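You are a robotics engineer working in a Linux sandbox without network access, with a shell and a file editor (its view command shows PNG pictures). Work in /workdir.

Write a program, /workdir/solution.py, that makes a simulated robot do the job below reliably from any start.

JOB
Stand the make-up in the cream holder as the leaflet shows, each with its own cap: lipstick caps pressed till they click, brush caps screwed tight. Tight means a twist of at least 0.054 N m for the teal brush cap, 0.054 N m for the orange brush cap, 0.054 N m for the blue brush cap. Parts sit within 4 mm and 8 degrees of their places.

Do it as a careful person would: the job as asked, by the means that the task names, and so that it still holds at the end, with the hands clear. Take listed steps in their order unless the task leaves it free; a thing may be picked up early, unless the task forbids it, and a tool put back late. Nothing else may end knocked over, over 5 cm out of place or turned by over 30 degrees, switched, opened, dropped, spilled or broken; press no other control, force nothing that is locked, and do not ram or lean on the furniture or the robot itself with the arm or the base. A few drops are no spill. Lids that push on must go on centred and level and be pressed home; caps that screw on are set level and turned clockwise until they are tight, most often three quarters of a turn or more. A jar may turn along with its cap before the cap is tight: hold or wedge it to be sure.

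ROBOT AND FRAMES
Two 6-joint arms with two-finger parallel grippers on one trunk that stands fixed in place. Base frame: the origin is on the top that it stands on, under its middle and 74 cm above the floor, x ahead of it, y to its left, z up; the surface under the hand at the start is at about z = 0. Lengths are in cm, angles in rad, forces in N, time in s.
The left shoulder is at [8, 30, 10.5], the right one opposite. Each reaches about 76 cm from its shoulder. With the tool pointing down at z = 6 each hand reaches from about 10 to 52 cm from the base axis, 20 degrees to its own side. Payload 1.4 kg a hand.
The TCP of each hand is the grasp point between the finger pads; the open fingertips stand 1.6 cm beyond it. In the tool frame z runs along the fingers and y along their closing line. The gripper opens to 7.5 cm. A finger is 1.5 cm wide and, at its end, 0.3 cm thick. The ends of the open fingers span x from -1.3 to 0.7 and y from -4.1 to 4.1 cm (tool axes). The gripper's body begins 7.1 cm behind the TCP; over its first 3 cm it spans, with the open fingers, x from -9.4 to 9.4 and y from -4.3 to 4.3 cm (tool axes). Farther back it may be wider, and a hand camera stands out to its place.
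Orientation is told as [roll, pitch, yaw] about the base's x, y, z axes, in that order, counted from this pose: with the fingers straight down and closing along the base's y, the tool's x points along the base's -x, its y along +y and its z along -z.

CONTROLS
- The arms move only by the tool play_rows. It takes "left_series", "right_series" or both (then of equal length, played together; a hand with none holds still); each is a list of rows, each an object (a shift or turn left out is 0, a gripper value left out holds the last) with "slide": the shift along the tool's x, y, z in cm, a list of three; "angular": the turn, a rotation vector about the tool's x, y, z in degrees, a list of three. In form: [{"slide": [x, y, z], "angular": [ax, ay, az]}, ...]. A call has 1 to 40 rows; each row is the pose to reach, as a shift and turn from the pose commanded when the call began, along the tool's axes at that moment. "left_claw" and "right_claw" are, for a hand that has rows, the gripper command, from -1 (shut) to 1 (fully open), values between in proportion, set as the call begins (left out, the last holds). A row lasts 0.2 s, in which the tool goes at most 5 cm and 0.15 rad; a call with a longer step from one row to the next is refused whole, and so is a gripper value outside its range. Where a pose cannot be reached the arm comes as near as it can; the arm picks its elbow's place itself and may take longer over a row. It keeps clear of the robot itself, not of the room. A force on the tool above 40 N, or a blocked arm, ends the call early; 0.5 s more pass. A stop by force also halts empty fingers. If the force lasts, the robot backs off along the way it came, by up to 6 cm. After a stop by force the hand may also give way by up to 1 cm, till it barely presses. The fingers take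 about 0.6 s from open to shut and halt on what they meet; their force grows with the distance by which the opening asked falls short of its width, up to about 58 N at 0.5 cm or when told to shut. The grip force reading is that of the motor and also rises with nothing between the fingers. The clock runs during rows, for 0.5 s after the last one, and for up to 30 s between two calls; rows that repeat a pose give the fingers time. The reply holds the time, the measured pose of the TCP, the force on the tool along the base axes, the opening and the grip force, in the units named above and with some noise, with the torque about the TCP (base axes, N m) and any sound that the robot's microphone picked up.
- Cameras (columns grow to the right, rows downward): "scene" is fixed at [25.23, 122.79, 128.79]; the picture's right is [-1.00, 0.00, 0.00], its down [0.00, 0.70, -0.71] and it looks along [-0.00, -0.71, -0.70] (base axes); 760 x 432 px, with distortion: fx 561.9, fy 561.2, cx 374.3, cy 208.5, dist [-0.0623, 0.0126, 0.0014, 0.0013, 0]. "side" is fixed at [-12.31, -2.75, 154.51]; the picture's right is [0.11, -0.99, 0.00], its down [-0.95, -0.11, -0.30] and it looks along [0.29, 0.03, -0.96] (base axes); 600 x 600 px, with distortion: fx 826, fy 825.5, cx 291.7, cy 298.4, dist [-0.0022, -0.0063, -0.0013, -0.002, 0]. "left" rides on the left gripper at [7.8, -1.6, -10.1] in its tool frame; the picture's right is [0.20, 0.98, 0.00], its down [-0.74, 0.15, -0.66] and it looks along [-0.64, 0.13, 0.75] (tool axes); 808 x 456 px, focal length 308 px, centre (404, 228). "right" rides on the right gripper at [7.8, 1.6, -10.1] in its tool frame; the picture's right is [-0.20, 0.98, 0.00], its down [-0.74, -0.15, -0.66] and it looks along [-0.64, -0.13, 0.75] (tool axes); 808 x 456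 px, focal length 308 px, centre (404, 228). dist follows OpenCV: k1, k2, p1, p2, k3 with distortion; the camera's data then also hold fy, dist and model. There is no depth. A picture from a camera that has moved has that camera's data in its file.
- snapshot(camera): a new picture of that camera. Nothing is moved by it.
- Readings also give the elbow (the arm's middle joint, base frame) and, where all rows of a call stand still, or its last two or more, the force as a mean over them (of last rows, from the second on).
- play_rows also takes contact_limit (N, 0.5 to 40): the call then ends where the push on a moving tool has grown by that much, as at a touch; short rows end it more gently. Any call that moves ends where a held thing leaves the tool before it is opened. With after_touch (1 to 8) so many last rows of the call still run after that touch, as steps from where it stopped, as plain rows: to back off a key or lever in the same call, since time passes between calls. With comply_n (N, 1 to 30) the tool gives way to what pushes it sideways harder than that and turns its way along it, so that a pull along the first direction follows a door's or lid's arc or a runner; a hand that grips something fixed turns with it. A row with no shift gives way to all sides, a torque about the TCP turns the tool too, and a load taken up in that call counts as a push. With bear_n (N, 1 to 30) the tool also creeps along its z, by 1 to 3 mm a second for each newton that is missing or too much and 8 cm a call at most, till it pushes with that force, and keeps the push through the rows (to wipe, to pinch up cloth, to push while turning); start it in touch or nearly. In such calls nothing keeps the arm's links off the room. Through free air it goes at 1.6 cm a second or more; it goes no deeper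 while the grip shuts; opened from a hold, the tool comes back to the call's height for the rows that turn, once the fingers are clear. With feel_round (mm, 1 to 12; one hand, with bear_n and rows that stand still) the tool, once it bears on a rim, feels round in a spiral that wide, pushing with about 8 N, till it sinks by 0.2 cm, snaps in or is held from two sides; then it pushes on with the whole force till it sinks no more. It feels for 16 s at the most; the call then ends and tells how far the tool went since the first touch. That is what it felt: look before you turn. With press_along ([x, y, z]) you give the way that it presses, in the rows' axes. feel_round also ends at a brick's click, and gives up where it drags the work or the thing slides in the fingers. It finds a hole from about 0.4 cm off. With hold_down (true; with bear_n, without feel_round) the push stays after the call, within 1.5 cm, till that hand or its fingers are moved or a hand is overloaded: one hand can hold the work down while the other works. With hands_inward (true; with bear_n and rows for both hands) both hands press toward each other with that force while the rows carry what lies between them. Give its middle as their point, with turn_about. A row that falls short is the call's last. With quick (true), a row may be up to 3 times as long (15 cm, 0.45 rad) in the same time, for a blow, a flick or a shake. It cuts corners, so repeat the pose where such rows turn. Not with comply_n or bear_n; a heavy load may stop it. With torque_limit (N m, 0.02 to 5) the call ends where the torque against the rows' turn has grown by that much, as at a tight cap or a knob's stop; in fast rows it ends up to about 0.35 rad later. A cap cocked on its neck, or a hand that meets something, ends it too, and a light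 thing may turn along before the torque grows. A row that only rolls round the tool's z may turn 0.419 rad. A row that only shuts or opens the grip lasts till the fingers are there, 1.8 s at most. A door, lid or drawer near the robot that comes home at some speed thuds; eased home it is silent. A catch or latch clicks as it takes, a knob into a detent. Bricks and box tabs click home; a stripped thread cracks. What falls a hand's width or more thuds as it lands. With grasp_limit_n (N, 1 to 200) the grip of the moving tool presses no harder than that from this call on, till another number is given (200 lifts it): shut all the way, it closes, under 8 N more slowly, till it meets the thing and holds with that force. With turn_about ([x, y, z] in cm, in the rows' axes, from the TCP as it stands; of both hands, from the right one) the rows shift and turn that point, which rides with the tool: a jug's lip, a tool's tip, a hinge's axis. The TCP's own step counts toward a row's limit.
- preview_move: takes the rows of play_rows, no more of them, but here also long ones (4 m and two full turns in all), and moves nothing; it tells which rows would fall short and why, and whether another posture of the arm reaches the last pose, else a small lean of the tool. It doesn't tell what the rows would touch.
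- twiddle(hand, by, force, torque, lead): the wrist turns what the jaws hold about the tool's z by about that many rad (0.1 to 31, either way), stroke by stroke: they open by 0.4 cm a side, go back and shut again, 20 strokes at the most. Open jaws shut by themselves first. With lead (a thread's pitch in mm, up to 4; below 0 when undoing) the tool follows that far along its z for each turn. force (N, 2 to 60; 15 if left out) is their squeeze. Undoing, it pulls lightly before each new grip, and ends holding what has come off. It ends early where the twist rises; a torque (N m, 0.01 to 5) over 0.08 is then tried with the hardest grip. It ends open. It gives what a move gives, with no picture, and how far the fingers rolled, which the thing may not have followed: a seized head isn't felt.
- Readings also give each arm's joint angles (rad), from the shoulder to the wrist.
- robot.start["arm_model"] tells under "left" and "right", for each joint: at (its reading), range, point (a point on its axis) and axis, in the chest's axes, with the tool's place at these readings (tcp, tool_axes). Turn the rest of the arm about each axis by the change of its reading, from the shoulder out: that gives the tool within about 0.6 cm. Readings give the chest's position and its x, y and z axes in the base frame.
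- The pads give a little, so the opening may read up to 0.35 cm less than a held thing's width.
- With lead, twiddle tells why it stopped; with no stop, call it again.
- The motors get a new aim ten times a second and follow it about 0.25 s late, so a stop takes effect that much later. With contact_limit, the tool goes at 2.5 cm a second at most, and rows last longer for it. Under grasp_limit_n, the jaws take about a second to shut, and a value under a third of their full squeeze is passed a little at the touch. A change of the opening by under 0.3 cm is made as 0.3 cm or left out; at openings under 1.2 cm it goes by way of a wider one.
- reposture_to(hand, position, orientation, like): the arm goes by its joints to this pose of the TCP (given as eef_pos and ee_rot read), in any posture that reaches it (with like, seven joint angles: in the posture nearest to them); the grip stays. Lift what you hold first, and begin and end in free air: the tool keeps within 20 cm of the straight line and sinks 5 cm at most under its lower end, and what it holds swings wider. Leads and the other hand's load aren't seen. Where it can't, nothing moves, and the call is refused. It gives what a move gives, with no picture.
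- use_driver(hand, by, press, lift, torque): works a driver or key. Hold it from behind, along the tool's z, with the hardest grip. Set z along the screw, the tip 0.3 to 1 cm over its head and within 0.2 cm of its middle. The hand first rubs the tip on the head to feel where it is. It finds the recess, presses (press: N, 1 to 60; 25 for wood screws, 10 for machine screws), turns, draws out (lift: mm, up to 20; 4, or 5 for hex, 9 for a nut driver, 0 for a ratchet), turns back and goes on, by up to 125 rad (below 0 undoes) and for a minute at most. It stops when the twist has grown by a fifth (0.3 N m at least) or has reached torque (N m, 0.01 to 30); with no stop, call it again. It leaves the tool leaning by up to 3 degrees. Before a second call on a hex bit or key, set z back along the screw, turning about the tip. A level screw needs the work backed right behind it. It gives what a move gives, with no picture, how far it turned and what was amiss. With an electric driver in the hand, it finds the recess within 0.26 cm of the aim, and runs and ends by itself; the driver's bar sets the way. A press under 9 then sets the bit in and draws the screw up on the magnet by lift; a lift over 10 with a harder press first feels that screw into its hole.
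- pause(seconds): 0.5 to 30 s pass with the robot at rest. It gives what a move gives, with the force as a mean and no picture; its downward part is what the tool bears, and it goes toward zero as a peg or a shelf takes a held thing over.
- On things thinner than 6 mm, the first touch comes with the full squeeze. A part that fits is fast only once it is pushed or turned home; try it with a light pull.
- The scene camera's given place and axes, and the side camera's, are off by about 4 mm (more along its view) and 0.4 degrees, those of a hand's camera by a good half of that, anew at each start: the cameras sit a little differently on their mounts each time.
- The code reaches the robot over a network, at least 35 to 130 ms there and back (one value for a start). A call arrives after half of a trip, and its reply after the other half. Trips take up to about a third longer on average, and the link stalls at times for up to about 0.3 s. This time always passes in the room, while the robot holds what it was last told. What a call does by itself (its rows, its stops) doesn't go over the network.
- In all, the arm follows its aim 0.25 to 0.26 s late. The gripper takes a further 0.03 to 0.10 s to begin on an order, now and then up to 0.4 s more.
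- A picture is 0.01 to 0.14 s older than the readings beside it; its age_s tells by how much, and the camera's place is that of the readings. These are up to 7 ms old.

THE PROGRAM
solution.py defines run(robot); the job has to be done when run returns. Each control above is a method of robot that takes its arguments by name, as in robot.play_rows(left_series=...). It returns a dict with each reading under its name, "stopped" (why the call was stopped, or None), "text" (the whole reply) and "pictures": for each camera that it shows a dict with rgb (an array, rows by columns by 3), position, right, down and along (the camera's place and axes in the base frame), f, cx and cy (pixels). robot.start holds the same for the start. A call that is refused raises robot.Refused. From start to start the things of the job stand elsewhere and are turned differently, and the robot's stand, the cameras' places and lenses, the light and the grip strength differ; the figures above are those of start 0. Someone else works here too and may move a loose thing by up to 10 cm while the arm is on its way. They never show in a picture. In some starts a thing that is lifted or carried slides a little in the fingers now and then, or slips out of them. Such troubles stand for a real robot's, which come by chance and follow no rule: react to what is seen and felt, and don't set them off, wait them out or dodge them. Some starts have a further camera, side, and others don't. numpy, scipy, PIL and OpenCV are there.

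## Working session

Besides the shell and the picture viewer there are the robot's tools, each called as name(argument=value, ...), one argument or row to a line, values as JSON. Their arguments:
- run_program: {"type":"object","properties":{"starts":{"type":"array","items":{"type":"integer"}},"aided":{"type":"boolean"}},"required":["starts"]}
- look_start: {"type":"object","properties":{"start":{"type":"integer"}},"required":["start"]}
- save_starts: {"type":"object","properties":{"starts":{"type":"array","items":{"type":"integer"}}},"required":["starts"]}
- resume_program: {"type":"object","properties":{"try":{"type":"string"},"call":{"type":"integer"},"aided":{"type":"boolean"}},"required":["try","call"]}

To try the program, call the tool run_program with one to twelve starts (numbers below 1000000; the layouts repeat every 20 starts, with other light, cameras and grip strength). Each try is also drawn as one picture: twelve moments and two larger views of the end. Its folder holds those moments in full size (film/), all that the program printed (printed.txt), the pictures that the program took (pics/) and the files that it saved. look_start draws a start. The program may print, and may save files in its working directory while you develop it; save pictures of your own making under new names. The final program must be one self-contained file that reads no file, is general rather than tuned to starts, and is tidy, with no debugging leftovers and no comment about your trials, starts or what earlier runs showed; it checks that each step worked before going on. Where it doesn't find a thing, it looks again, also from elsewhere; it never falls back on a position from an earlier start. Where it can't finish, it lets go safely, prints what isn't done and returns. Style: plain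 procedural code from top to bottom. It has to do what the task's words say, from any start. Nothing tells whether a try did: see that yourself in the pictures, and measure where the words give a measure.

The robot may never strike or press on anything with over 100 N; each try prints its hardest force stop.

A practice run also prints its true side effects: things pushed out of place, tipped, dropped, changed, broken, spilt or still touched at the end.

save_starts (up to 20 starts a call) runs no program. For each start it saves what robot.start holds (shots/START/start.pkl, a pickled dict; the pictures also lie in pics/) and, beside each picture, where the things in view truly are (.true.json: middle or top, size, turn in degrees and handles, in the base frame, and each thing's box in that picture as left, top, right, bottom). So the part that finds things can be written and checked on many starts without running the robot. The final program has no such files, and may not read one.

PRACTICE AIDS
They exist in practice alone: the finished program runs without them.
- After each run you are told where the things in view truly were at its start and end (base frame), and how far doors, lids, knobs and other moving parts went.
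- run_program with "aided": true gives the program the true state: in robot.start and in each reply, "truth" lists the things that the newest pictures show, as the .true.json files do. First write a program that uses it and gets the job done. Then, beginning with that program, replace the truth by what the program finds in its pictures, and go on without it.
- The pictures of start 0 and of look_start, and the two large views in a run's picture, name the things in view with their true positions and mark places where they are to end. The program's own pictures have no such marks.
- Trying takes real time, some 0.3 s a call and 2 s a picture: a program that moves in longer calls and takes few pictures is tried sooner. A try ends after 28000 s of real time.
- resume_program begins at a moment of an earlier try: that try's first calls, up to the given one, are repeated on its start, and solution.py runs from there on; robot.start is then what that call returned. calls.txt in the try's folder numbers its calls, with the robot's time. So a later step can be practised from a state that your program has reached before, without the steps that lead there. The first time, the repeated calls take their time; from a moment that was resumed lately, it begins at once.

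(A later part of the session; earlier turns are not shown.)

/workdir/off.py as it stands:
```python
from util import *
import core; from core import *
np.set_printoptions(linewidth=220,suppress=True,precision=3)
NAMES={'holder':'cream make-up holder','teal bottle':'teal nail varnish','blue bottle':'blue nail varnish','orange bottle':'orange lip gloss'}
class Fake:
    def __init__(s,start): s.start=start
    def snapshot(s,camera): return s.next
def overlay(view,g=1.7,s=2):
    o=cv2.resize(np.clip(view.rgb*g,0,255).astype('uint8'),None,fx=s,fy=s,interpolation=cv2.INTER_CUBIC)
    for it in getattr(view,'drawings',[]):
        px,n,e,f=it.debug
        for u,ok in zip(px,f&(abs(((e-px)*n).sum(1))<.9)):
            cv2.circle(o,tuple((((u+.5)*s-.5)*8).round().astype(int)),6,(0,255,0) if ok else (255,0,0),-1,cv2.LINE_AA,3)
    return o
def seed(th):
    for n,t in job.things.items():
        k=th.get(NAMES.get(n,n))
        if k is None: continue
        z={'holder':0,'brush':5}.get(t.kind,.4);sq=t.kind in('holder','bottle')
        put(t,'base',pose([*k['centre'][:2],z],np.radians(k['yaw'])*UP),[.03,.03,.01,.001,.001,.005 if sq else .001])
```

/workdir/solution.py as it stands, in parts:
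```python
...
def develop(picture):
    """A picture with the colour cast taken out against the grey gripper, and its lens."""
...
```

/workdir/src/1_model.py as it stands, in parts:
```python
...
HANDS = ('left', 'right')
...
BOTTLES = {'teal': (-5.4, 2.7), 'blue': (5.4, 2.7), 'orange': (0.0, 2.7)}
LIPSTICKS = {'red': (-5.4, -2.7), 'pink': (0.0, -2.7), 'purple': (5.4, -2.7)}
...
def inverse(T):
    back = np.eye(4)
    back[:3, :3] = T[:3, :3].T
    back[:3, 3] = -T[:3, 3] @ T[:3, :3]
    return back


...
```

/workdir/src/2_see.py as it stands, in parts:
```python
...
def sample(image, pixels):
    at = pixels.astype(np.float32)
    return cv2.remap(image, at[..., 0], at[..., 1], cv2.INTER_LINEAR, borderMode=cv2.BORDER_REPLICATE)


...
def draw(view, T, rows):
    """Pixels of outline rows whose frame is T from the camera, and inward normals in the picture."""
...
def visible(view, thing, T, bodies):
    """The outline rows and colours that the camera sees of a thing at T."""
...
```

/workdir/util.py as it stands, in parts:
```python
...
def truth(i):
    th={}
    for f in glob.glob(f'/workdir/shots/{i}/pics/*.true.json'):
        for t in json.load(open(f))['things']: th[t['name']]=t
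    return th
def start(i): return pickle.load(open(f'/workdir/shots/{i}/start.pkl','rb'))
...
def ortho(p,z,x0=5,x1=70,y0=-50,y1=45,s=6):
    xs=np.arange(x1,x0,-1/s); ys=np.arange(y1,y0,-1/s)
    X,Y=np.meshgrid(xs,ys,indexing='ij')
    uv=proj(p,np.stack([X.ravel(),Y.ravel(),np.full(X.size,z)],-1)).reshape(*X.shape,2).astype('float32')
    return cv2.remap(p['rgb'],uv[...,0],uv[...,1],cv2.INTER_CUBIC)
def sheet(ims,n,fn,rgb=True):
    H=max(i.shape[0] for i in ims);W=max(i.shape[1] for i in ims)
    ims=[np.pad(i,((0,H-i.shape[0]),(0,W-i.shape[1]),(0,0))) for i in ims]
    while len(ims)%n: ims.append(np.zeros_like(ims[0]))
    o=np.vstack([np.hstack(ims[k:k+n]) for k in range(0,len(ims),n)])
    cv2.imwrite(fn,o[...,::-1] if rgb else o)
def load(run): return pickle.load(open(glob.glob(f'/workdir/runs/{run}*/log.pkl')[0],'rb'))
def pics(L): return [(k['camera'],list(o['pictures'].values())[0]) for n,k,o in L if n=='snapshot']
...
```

View /workdir/start0/pics/000_scene.png

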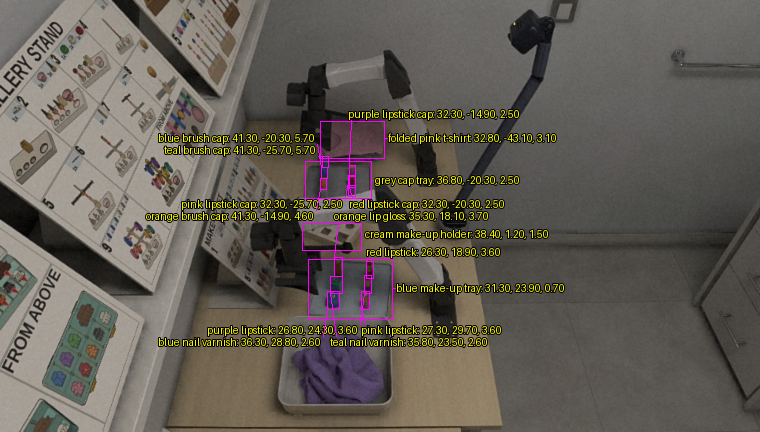

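View /workdir/v/a.png

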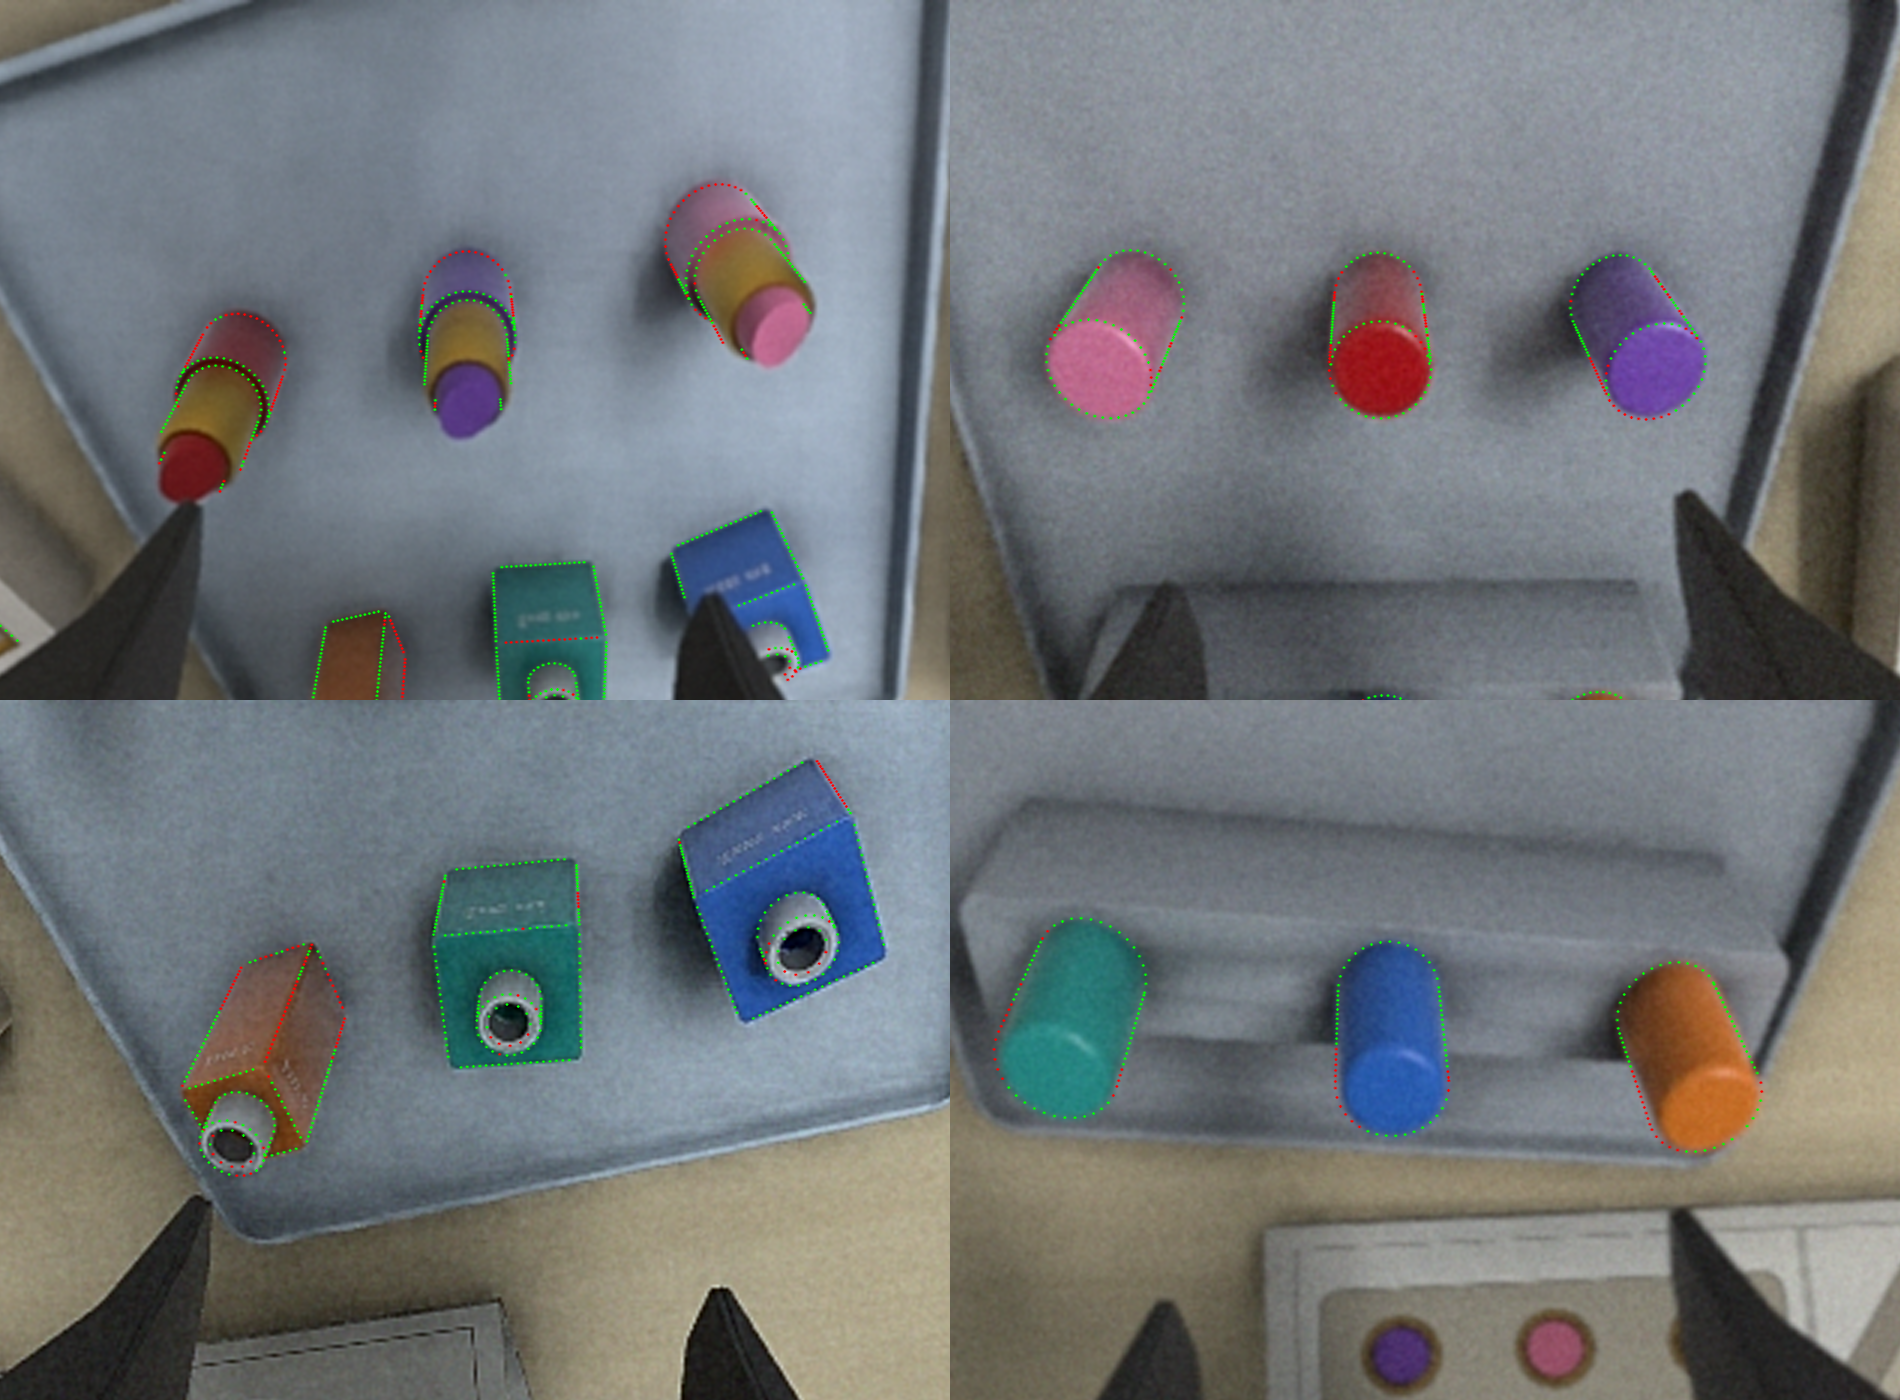

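```bash
cd /workdir && ls runs runs/005_start4 runs/005_start4/pics | head -80; cat t6.py; cat vis0.py
```

```text
runs:
002_start8
004_start0
005_start4
005_start5
005_start6
005_start9
006_start4
006_start6

runs/005_start4:
calls.txt
film
film.png
log.pkl
pics
printed.txt
solution.py

runs/005_start4/pics:
000_left.json
000_left.png
000_right.json
000_right.png
000_scene.json
000_scene.png
000_side.json
000_side.png
003_left.json
003_left.png
006_left.json
006_left.png
008_left.json
008_left.png
010_left.json
010_left.png
013_left.json
013_left.png
016_left.json
016_left.png
019_left.json
019_left.png
021_left.json
021_left.png
024_left.json
024_left.png
026_left.json
026_left.png
030_left.json
030_left.png
033_left.json
033_left.png
037_left.json
037_left.png
040_left.json
040_left.png
043_left.json
043_left.png
047_left.json
047_left.png
094_right.json
094_right.png
097_right.json
097_right.png
099_right.json
099_right.png
101_right.json
101_right.png
104_right.json
104_right.png
107_right.json
107_right.png
110_right.json
110_right.png
112_right.json
112_right.png
115_right.json
115_right.png
117_right.json
117_right.png
from t5 import *
from scipy.sparse import lil_matrix
data=[]
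for i in sorted(map(int,os.listdir('shots'))):
    s=start(i)
    for h in ('left','right'): data.append(((i,h),prep(s['pictures'][h]),7.5))
for st in (4,5,6,9):
    PP=pics(load(f'005_start{st}'))
    for h,o in (('left',0),('right',16)):
        for k,w in enumerate((7.5,5,3,1.9,0)): data.append(((st,h),prep(PP[o+k][1]),w))
keys=sorted({d[0] for d in data})
# 0 tip inner,1 tip outer,2 C,3 D,4 far tip,5 far mid,6 far base
V=np.array([[.3,0,1.6],[.3,.2,1.6],[.8,.5,-1.6],[1.5,1.8,-5.5],[-.3,0,1.6],[-1.2,0,-1.5],[-2.2,0,-5]])
SEG=[(0,1,3,[0,0,-1]),(1,2,12,[0,-1,0]),(2,3,14,[0,-1,0]),(4,5,12,[0,1,0]),(5,6,12,[0,1,0])]
def samples(V,w,h):
    P=[];T=[];D=[];use=[]
    for sg in (1,-1):
        for a,b,n,d in SEG:
            s=np.linspace(.15,.85,n)[:,None];P.append((V[a]+s*(V[b]-V[a])+[0,w/2,0])*[1,sg,1]);T.append(np.tile((V[b]-V[a])*[1,sg,1],(n,1)));D.append(np.tile(np.array(d)*[1,sg,1.],(n,1)))
            ok=True
            if a>=4: ok=w>1 and (w/2-sg*MP[h][1])>1.2
            use+=[ok]*n
    return np.vstack(P),np.vstack(T),np.vstack(D),np.array(use)
def cam(h,m): return rv(m[:3])@MR[h],MP[h]+m[3:]
def dark(im,u,t,n,R):
    s,o=profiles(im,u,t,n,R);l=o.mean(2);g=(l[:,:-4]-l[:,4:])*(l[:,4:]<45);s=s[2:-2]
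    k=g[:,1:-1].argmax(1)+1;i=np.arange(len(u));w=np.maximum(g-.5*g[i,k][:,None],0)*(abs(s[None]-s[k][:,None])<2.1)
    return (w*s).sum(1)/(w.sum(1)+1e-9),g[i,k]>12
M=np.zeros((len(keys),6))
for R in (22,18,12,8,5,3,2,2):
    obs=[]
    for key,im,w in data:
        P,T,D,use=samples(V,w,key[1]);u,t,n=normals(*cam(key[1],M[keys.index(key)]),P,T,D);s,ok=dark(im,u,t,n,R);obs.append((keys.index(key),key[1],w,u+s[:,None]*n,n,ok&use))
    def one(o,V,m):
        k,h,w,e,n,ok=o;return ((pj(*cam(h,m),samples(V,w,h)[0])-e)*n).sum(1)[ok]
    V0=V.copy()
    for it in range(3):
        N=21+M.size;H=np.zeros((N,N));b=np.zeros(N);rs=[]
        for o in obs:
            k=o[0];x=np.r_[V.ravel(),M[k]];f=lambda x:one(o,x[:21].reshape(7,3),x[21:]);r=f(x);J=np.array([(f(x+1e-5*e)-r)/1e-5 for e in np.eye(27)]).T
            W=1/(1+(r/(R/5))**2)/4;ix=np.r_[np.arange(21),21+6*k+np.arange(6)];H[np.ix_(ix,ix)]+=J.T@(J*W[:,None]);b[ix]+=J.T@(W*r);rs.append(r)
        pw=np.r_[np.full(21,1/.3**2),np.tile([1/.004**2]*3+[1/.22**2]*3,len(keys))];pw[[1,13]]=1e5
        H+=np.diag(pw);b+=pw*np.r_[(V-V0).ravel(),M.ravel()];d=-np.linalg.solve(H,b);V=V+d[:21].reshape(7,3);M=M+d[21:].reshape(-1,6)
    print(R,np.median(abs(np.concatenate(rs))).round(2))
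print(V.round(3).tolist());print(M.mean(0).round(3),M.std(0).round(3))
for h in MP: print(h,np.mean([m for k,m in zip(keys,M) if k[1]==h],0).round(3))
ims=[]
for j in (0,1,82,88):
    key,im,w=data[j];o=crop(im,120,140,580,300,1.6,2).copy();P,T,D,use=samples(V,w,key[1])
    for u in pj(*cam(key[1],M[keys.index(key)]),P[use]):cv2.circle(o,tuple(((u+.5-[120,140])*1.6-.5).round().astype(int)),1,(255,0,0),-1)
    ims.append(o)
sheet(ims,2,'v/a.png')
import numpy as np,cv2
from scipy.spatial.transform import Rotation as Rot
from scipy.optimize import least_squares
from util import *
def rv(w): return Rot.from_rotvec(w).as_matrix()
def chroma(v):
    f=np.log(v+6.); return np.stack([(f[...,0]-f[...,1])*.866,(f[...,0]+f[...,1])/2-f[...,2]],-1)
def prep(p):
    im=p['rgb'].astype('float32');g=im[400:450,260:550].reshape(-1,3).mean(0)
    im=im*(g.mean()/g)*(70/np.median(im))
    return im.astype('float32')
def pj(Rc,pc,X):
    v=(X-pc)@Rc; return 308.3*v[:,:2]/v[:,2:]+[403.5,227.5]
def camof(p): return np.stack([p['right'],p['down'],p['along']],1),np.array(p['position'])
def circ(c,r,z,n):
    a=(np.arange(n)+.5)*2*np.pi/n;u=np.stack([np.cos(a),np.sin(a),0*a],1)
    return u*r+[c[0],c[1],z],np.stack([-u[:,1],u[:,0],0*a],1),-u
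def sq(c,hx,hy,z,n,m=.15):
    P=[];T=[];D=[]
    for u,h,w in (([1,0,0],hx,hy),([0,1,0],hy,hx),([-1,0,0],hx,hy),([0,-1,0],hy,hx)):
        u=np.array(u,float);t=np.cross([0,0,1],u);s=np.linspace(-w+m,w-m,n)
        P.append(u*h+s[:,None]*t+[c[0],c[1],z]);T.append(np.tile(t,(n,1)));D.append(np.tile(-u,(n,1)))
    return np.vstack(P),np.vstack(T),np.vstack(D)
def rims(g):
    px,y1,y2,b,s,r=g[:6]
    o=[sq((x,y1),h,h,3,10) for x,h in ((-px,b),(0,s),(px,b))]+[circ((x,y2),r,3,32) for x in (-px,0,px)]
    return [np.vstack(a) for a in zip(*o)]
def normals(Rc,pc,P,T,D):
    u=pj(Rc,pc,P);t=pj(Rc,pc,P+.01*T)-u;t/=np.linalg.norm(t,axis=1)[:,None];n=t[:,::-1]*[1,-1]
    n*=np.sign(((pj(Rc,pc,P+.01*D)-u)*n).sum(1))[:,None]
    return u,t,n
def profiles(im,u,t,n,R):
    s=np.arange(-R-2,R+2.01,.5);o=0
    for k in (-1,0,1):
        q=(u[:,None]+s[None,:,None]*n[:,None]+k*t[:,None]).astype('float32')
        o=o+cv2.remap(im,q[...,0],q[...,1],cv2.INTER_CUBIC,borderMode=cv2.BORDER_REPLICATE)/3
    return s,np.maximum(o,0)
def gold(im,u,t,n,R):
    s,o=profiles(im,u,t,n,R)
    c=chroma(o)@[0.17,0.98]
    g=c[:,4:]-c[:,:-4];s=s[2:-2]
    g=g*(c[:,:-4]<.3)
    k=g[:,1:-1].argmax(1)+1;i=np.arange(len(u))
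    ok=(g[i,k]>.2)&(u[:,0]>4)&(u[:,0]<803)&(u[:,1]>4)&(u[:,1]<450)
    w=np.maximum(g-.5*g[i,k][:,None],0)*(abs(s[None]-s[k][:,None])<2.1)
    return (w*s).sum(1)/(w.sum(1)+1e-9),ok
def findholder(im,Rc,pc):
    c=chroma(cv2.GaussianBlur(im,(0,0),.7));h=np.degrees(np.arctan2(c[...,1],c[...,0]));n=np.linalg.norm(c,axis=2)
    return ((abs(h-78)<10)&(n>.45)).astype('float32')
def fitholder(p,c,yaw,g,init=None):
    im=prep(p);Rc,pc=camof(p);Rh=rv([0,0,np.radians(yaw)]);ph=np.array([c[0],c[1],0])
    P,T,D=rims(g);P=P@Rh.T+ph;T=T@Rh.T;D=D@Rh.T
    def cam(x): return rv(x[:3])@Rc,rv(x[:3])@(pc-ph)+ph+x[3:]
    if init is None:
        m=cv2.GaussianBlur(findholder(im,Rc,pc),(0,0),3)
        rng=np.random.default_rng(0);mu=np.zeros(6);sd=np.array([.04,.04,.05,1.5,1.5,.6])
        for it in range(14):
            X=mu+sd*rng.standard_normal((1500 if it==0 else 300,6));sc=[]
            for x in X:
                u=pj(*cam(x),P+.1*D).astype('float32');sc.append(cv2.remap(m,u[None,:,0],u[None,:,1],1).sum())
            b=X[np.argsort(sc)[-12:]];mu=b.mean(0);sd=b.std(0)*.8+sd*.3
        x=mu
    else: x=init
    for R in (7,5,3,2,2):
        u,t,n=normals(*cam(x),P,T,D);s,ok=gold(im,u,t,n,R);e=u+s[:,None]*n
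        r=least_squares(lambda x:np.r_[((pj(*cam(x),P[ok])-e[ok])*n[ok]).sum(1),x*[3,3,3,.05,.05,.1]],x,loss='cauchy',f_scale=R/6);x=r.x
    ok2=ok.copy();ok2[ok]=abs(r.fun[:-6])<1
    return dict(x=x,cam=cam(x),ok=ok2,e=e,n=n,rms=np.sqrt((r.fun[:-6][abs(r.fun[:-6])<1]**2).mean()),Rh=Rh,ph=ph,camf=cam)
```

```bash
cd /workdir && cat > t9.py <<'E'
from off import *
obs=pickle.load(open('obs.pkl','rb'))
K={'varnish':(bottle_shape,['teal bottle','blue bottle'],[1.4,3.4,.1,.62,4.4,.42]),
'gloss':(bottle_shape,['orange bottle'],[.95,5.6,.1,.62,6.6,.42]),
'lip':(lipstick_shape,[c+' lipstick' for c in LIPSTICKS],[1.,2.5,.82,5.,.6,6.]),
'lid':(lid_shape,[c+' lipstick cap' for c in LIPSTICKS],[1.,4.2,.1]),
'brush':(brush_shape,[c+' brush cap' for c in BOTTLES],[.95,3.4,.15])}
def score(f,names,d):
    tot=0;n=0
    for nm in names:
        t=SimpleNamespace(**f(nm.split()[0],d))
        for st,i,h,v,C,P,S,m in obs:
            if m.get(nm,0)<.45: continue
            T=inverse(C)@P[nm];B=[b for b in S if b[0] in HANDS]+[(nm,p.faces@inverse(T)) for p in t.parts]
            rows,col=visible(v,t,T,B)
            if len(rows)<10: continue
            px,nr=draw(v,T,rows);a=sample(v.smooth,(px+.7*nr)[None])[0]-sample(v.smooth,(px-.7*nr)[None])[0]
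            tot+=np.sqrt(np.linalg.norm(a,axis=1)).mean();n+=1
    return tot/n
for k,(f,names,d) in K.items():
    d=np.array(d)
    for rnd in range(2):
        for j in range(len(d)):
            span=.4 if d[j]>2 else .1
            xs=d[j]+np.linspace(-span,span,9)/(1+rnd);xs=xs[xs>=0];sc=[]
            for x in xs: e=d.copy();e[j]=x;sc.append(score(f,names,e))
            d[j]=xs[np.argmax(sc)]
        print(k,d,max(sc),flush=True)
E
time python t9.py
```

```text
varnish [1.4   3.4   0.125 0.62  4.3   0.37 ] 4.3638616
varnish [1.4   3.45  0.15  0.632 4.3   0.383] 4.3927665
gloss [0.95  5.6   0.15  0.62  6.6   0.395] 4.077846
gloss [0.95  5.6   0.138 0.62  6.55  0.383] 4.0963473
lip [1.   2.6  0.82 5.2  0.55 6.  ] 4.254257
lip [1.012 2.6   0.807 5.35  0.525 6.   ] 4.280558
lid [1.    4.2   0.125] 4.060318
lid [1.    4.2   0.125] 4.060318
brush [0.925 3.4   0.125] 4.1844645
brush [0.912 3.4   0.125] 4.1975007
real	0m27.666s
user	0m27.367s
sys	0m0.384s
```

```bash
cd /workdir && cat > t10.py <<'E'
from off import *
ims=[]
for st,ks in ((4,(5,10,13)),(9,(21,27,30))):
    P=pics(load(f'005_start{st}'))
    for k in ks: ims.append(np.clip(develop(P[k][1]).rgb*1.7,0,255).astype('uint8'))
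sheet(ims,2,'v/a.png')
E
python t10.py; grep -n "V=\|views\|for " runs/005_start4/solution.py | tail -20
```

```text
19:    return [{'slide':(d*min(k/n,1)).tolist(),'angular':(w*min(k/n,1)).tolist()} for k in range(1,n+1+hold)]
22:    T={t['name']:t for t in R.start['truth']['things']} if isinstance(R.start['truth'],dict) else {t['name']:t for t in R.start['truth']}
23:    cmd={h:pose(R.start,h) for h in ('left','right')}
33:    for h in ('left','right'):
36:        for w in (1,0.33,-0.2,-0.5,-1):
40:        for n,z,dy,t,back in ((a,12,0,0,-1),(a,12,50,10,2),(b,12,-50,10,0),(b,13,0,8,-1),(b,13,-70*s,20,6)):
43:        for d,w in (([2,0,0],[0,0,0]),([-2,0,0],[0,0,0]),([0,2,0],[0,0,8]),([0,-2,0],[0,0,-8]),([0,0,2],[8,8,0]),([0,0,-1],[-8,-8,0])):
45:        for ax in range(3):
46:            for k in (1,2,3,4,5,6,5,4,3,2,1,0):
```

View /workdir/v/a.png

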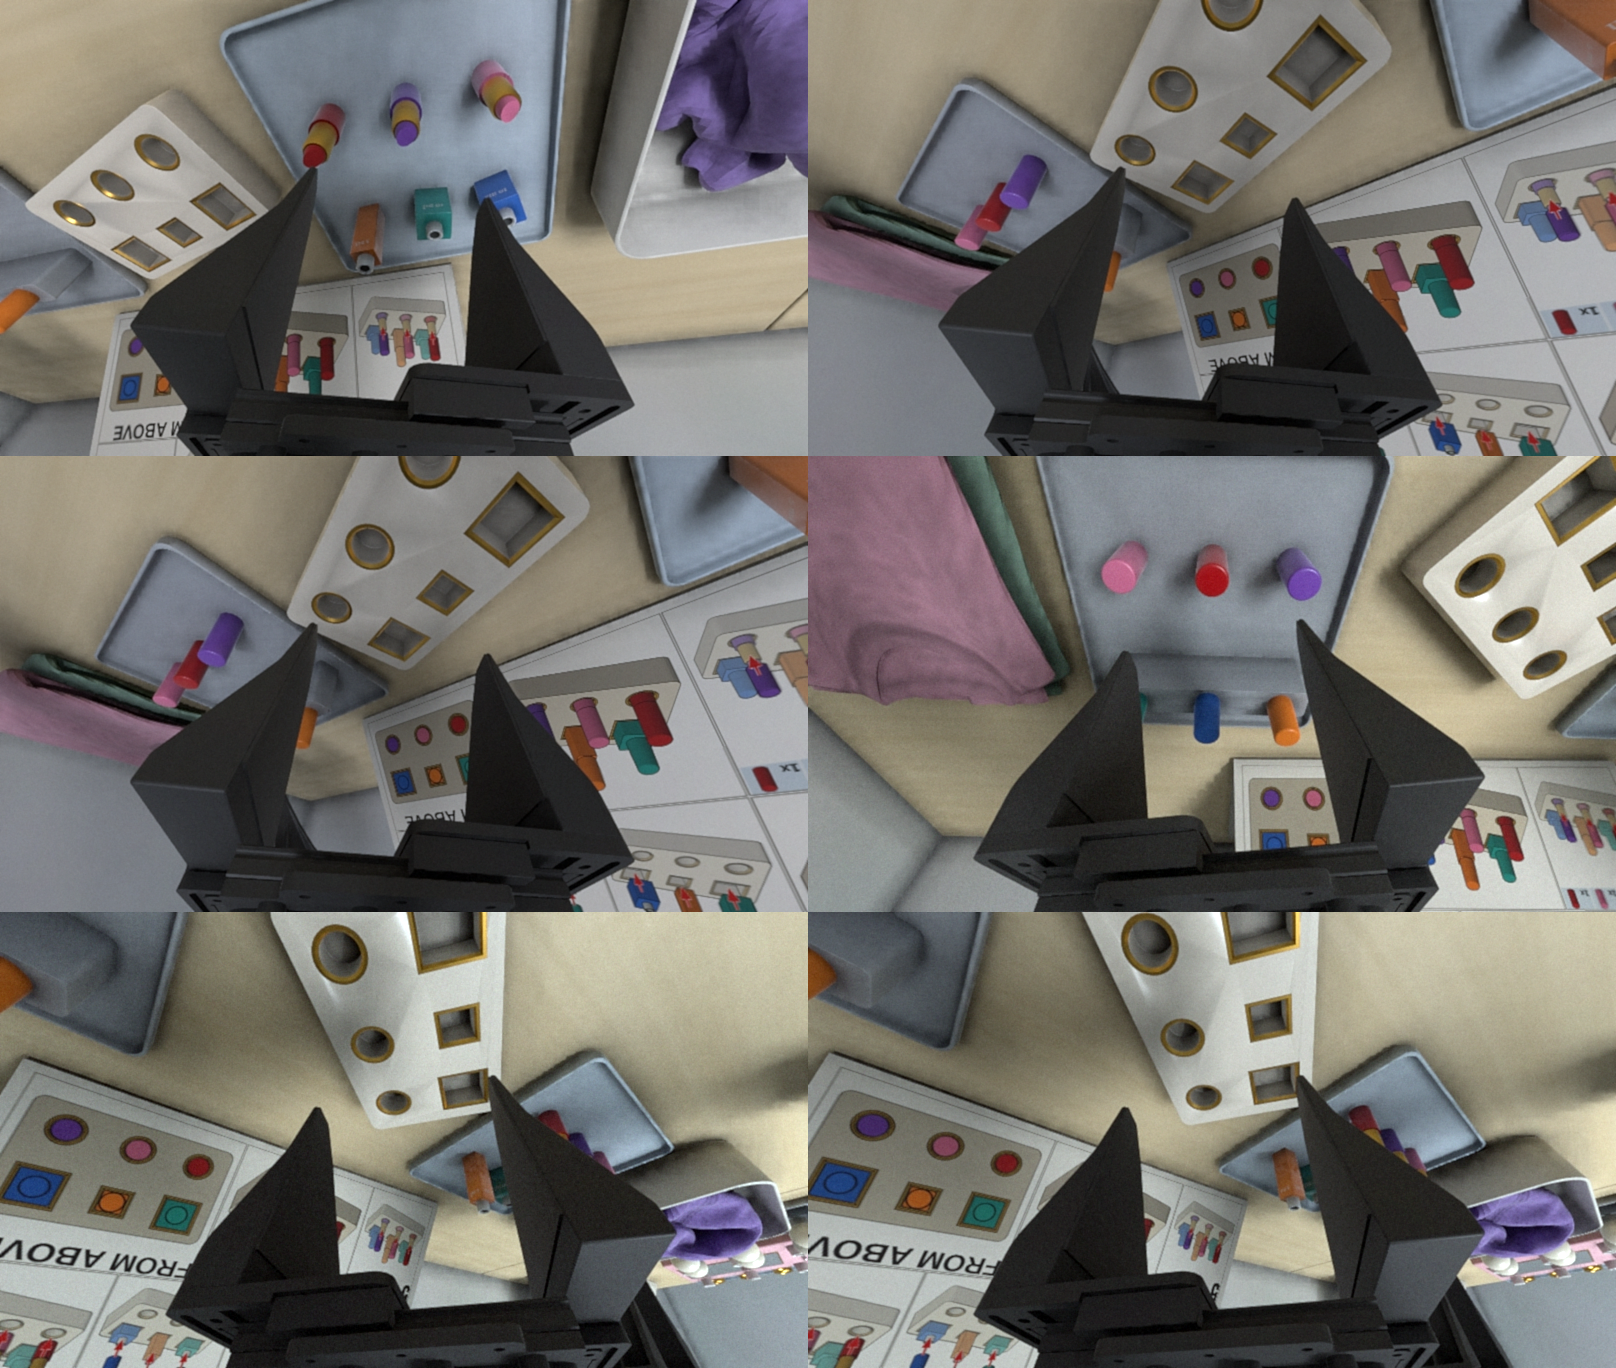

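```bash
cd /workdir && cat > t10.py <<'E'
from util import *
ims=[]
for i in range(20):
    s=start(i);th=truth(i)
    if 'side' not in s['pictures']: print(i,'no side');continue
    o=np.clip(ortho(s['pictures']['side'],0,x0=20,x1=75,y0=-45,y1=45,s=5)*1.5,0,255).astype('uint8')
    for x in (45,50,55,60): cv2.line(o,(0,(75-x)*5),(450,(75-x)*5),(255,0,0) if x==50 else (255,255,0),1)
    for n,t in th.items():
        if any(k in n for k in('cap','lip','varn','holder')) and 'tray' not in n: cv2.circle(o,(int((45-t['centre'][1])*5),int((75-t['centre'][0])*5)),2,(0,255,0),-1)
    cv2.putText(o,str(i),(5,20),0,.7,(255,255,255),2);ims.append(o)
sheet(ims,4,'v/a.png');print(th.keys())
E
python t10.py
```

```text
dict_keys(['cream make-up holder', 'red lipstick', 'pink lipstick', 'purple lipstick', 'teal nail varnish', 'orange lip gloss', 'blue nail varnish', 'red lipstick cap', 'pink lipstick cap', 'purple lipstick cap', 'teal brush cap', 'orange brush cap', 'blue brush cap', 'blue make-up tray', 'folded pink t-shirt', 'folded green t-shirt'])
```

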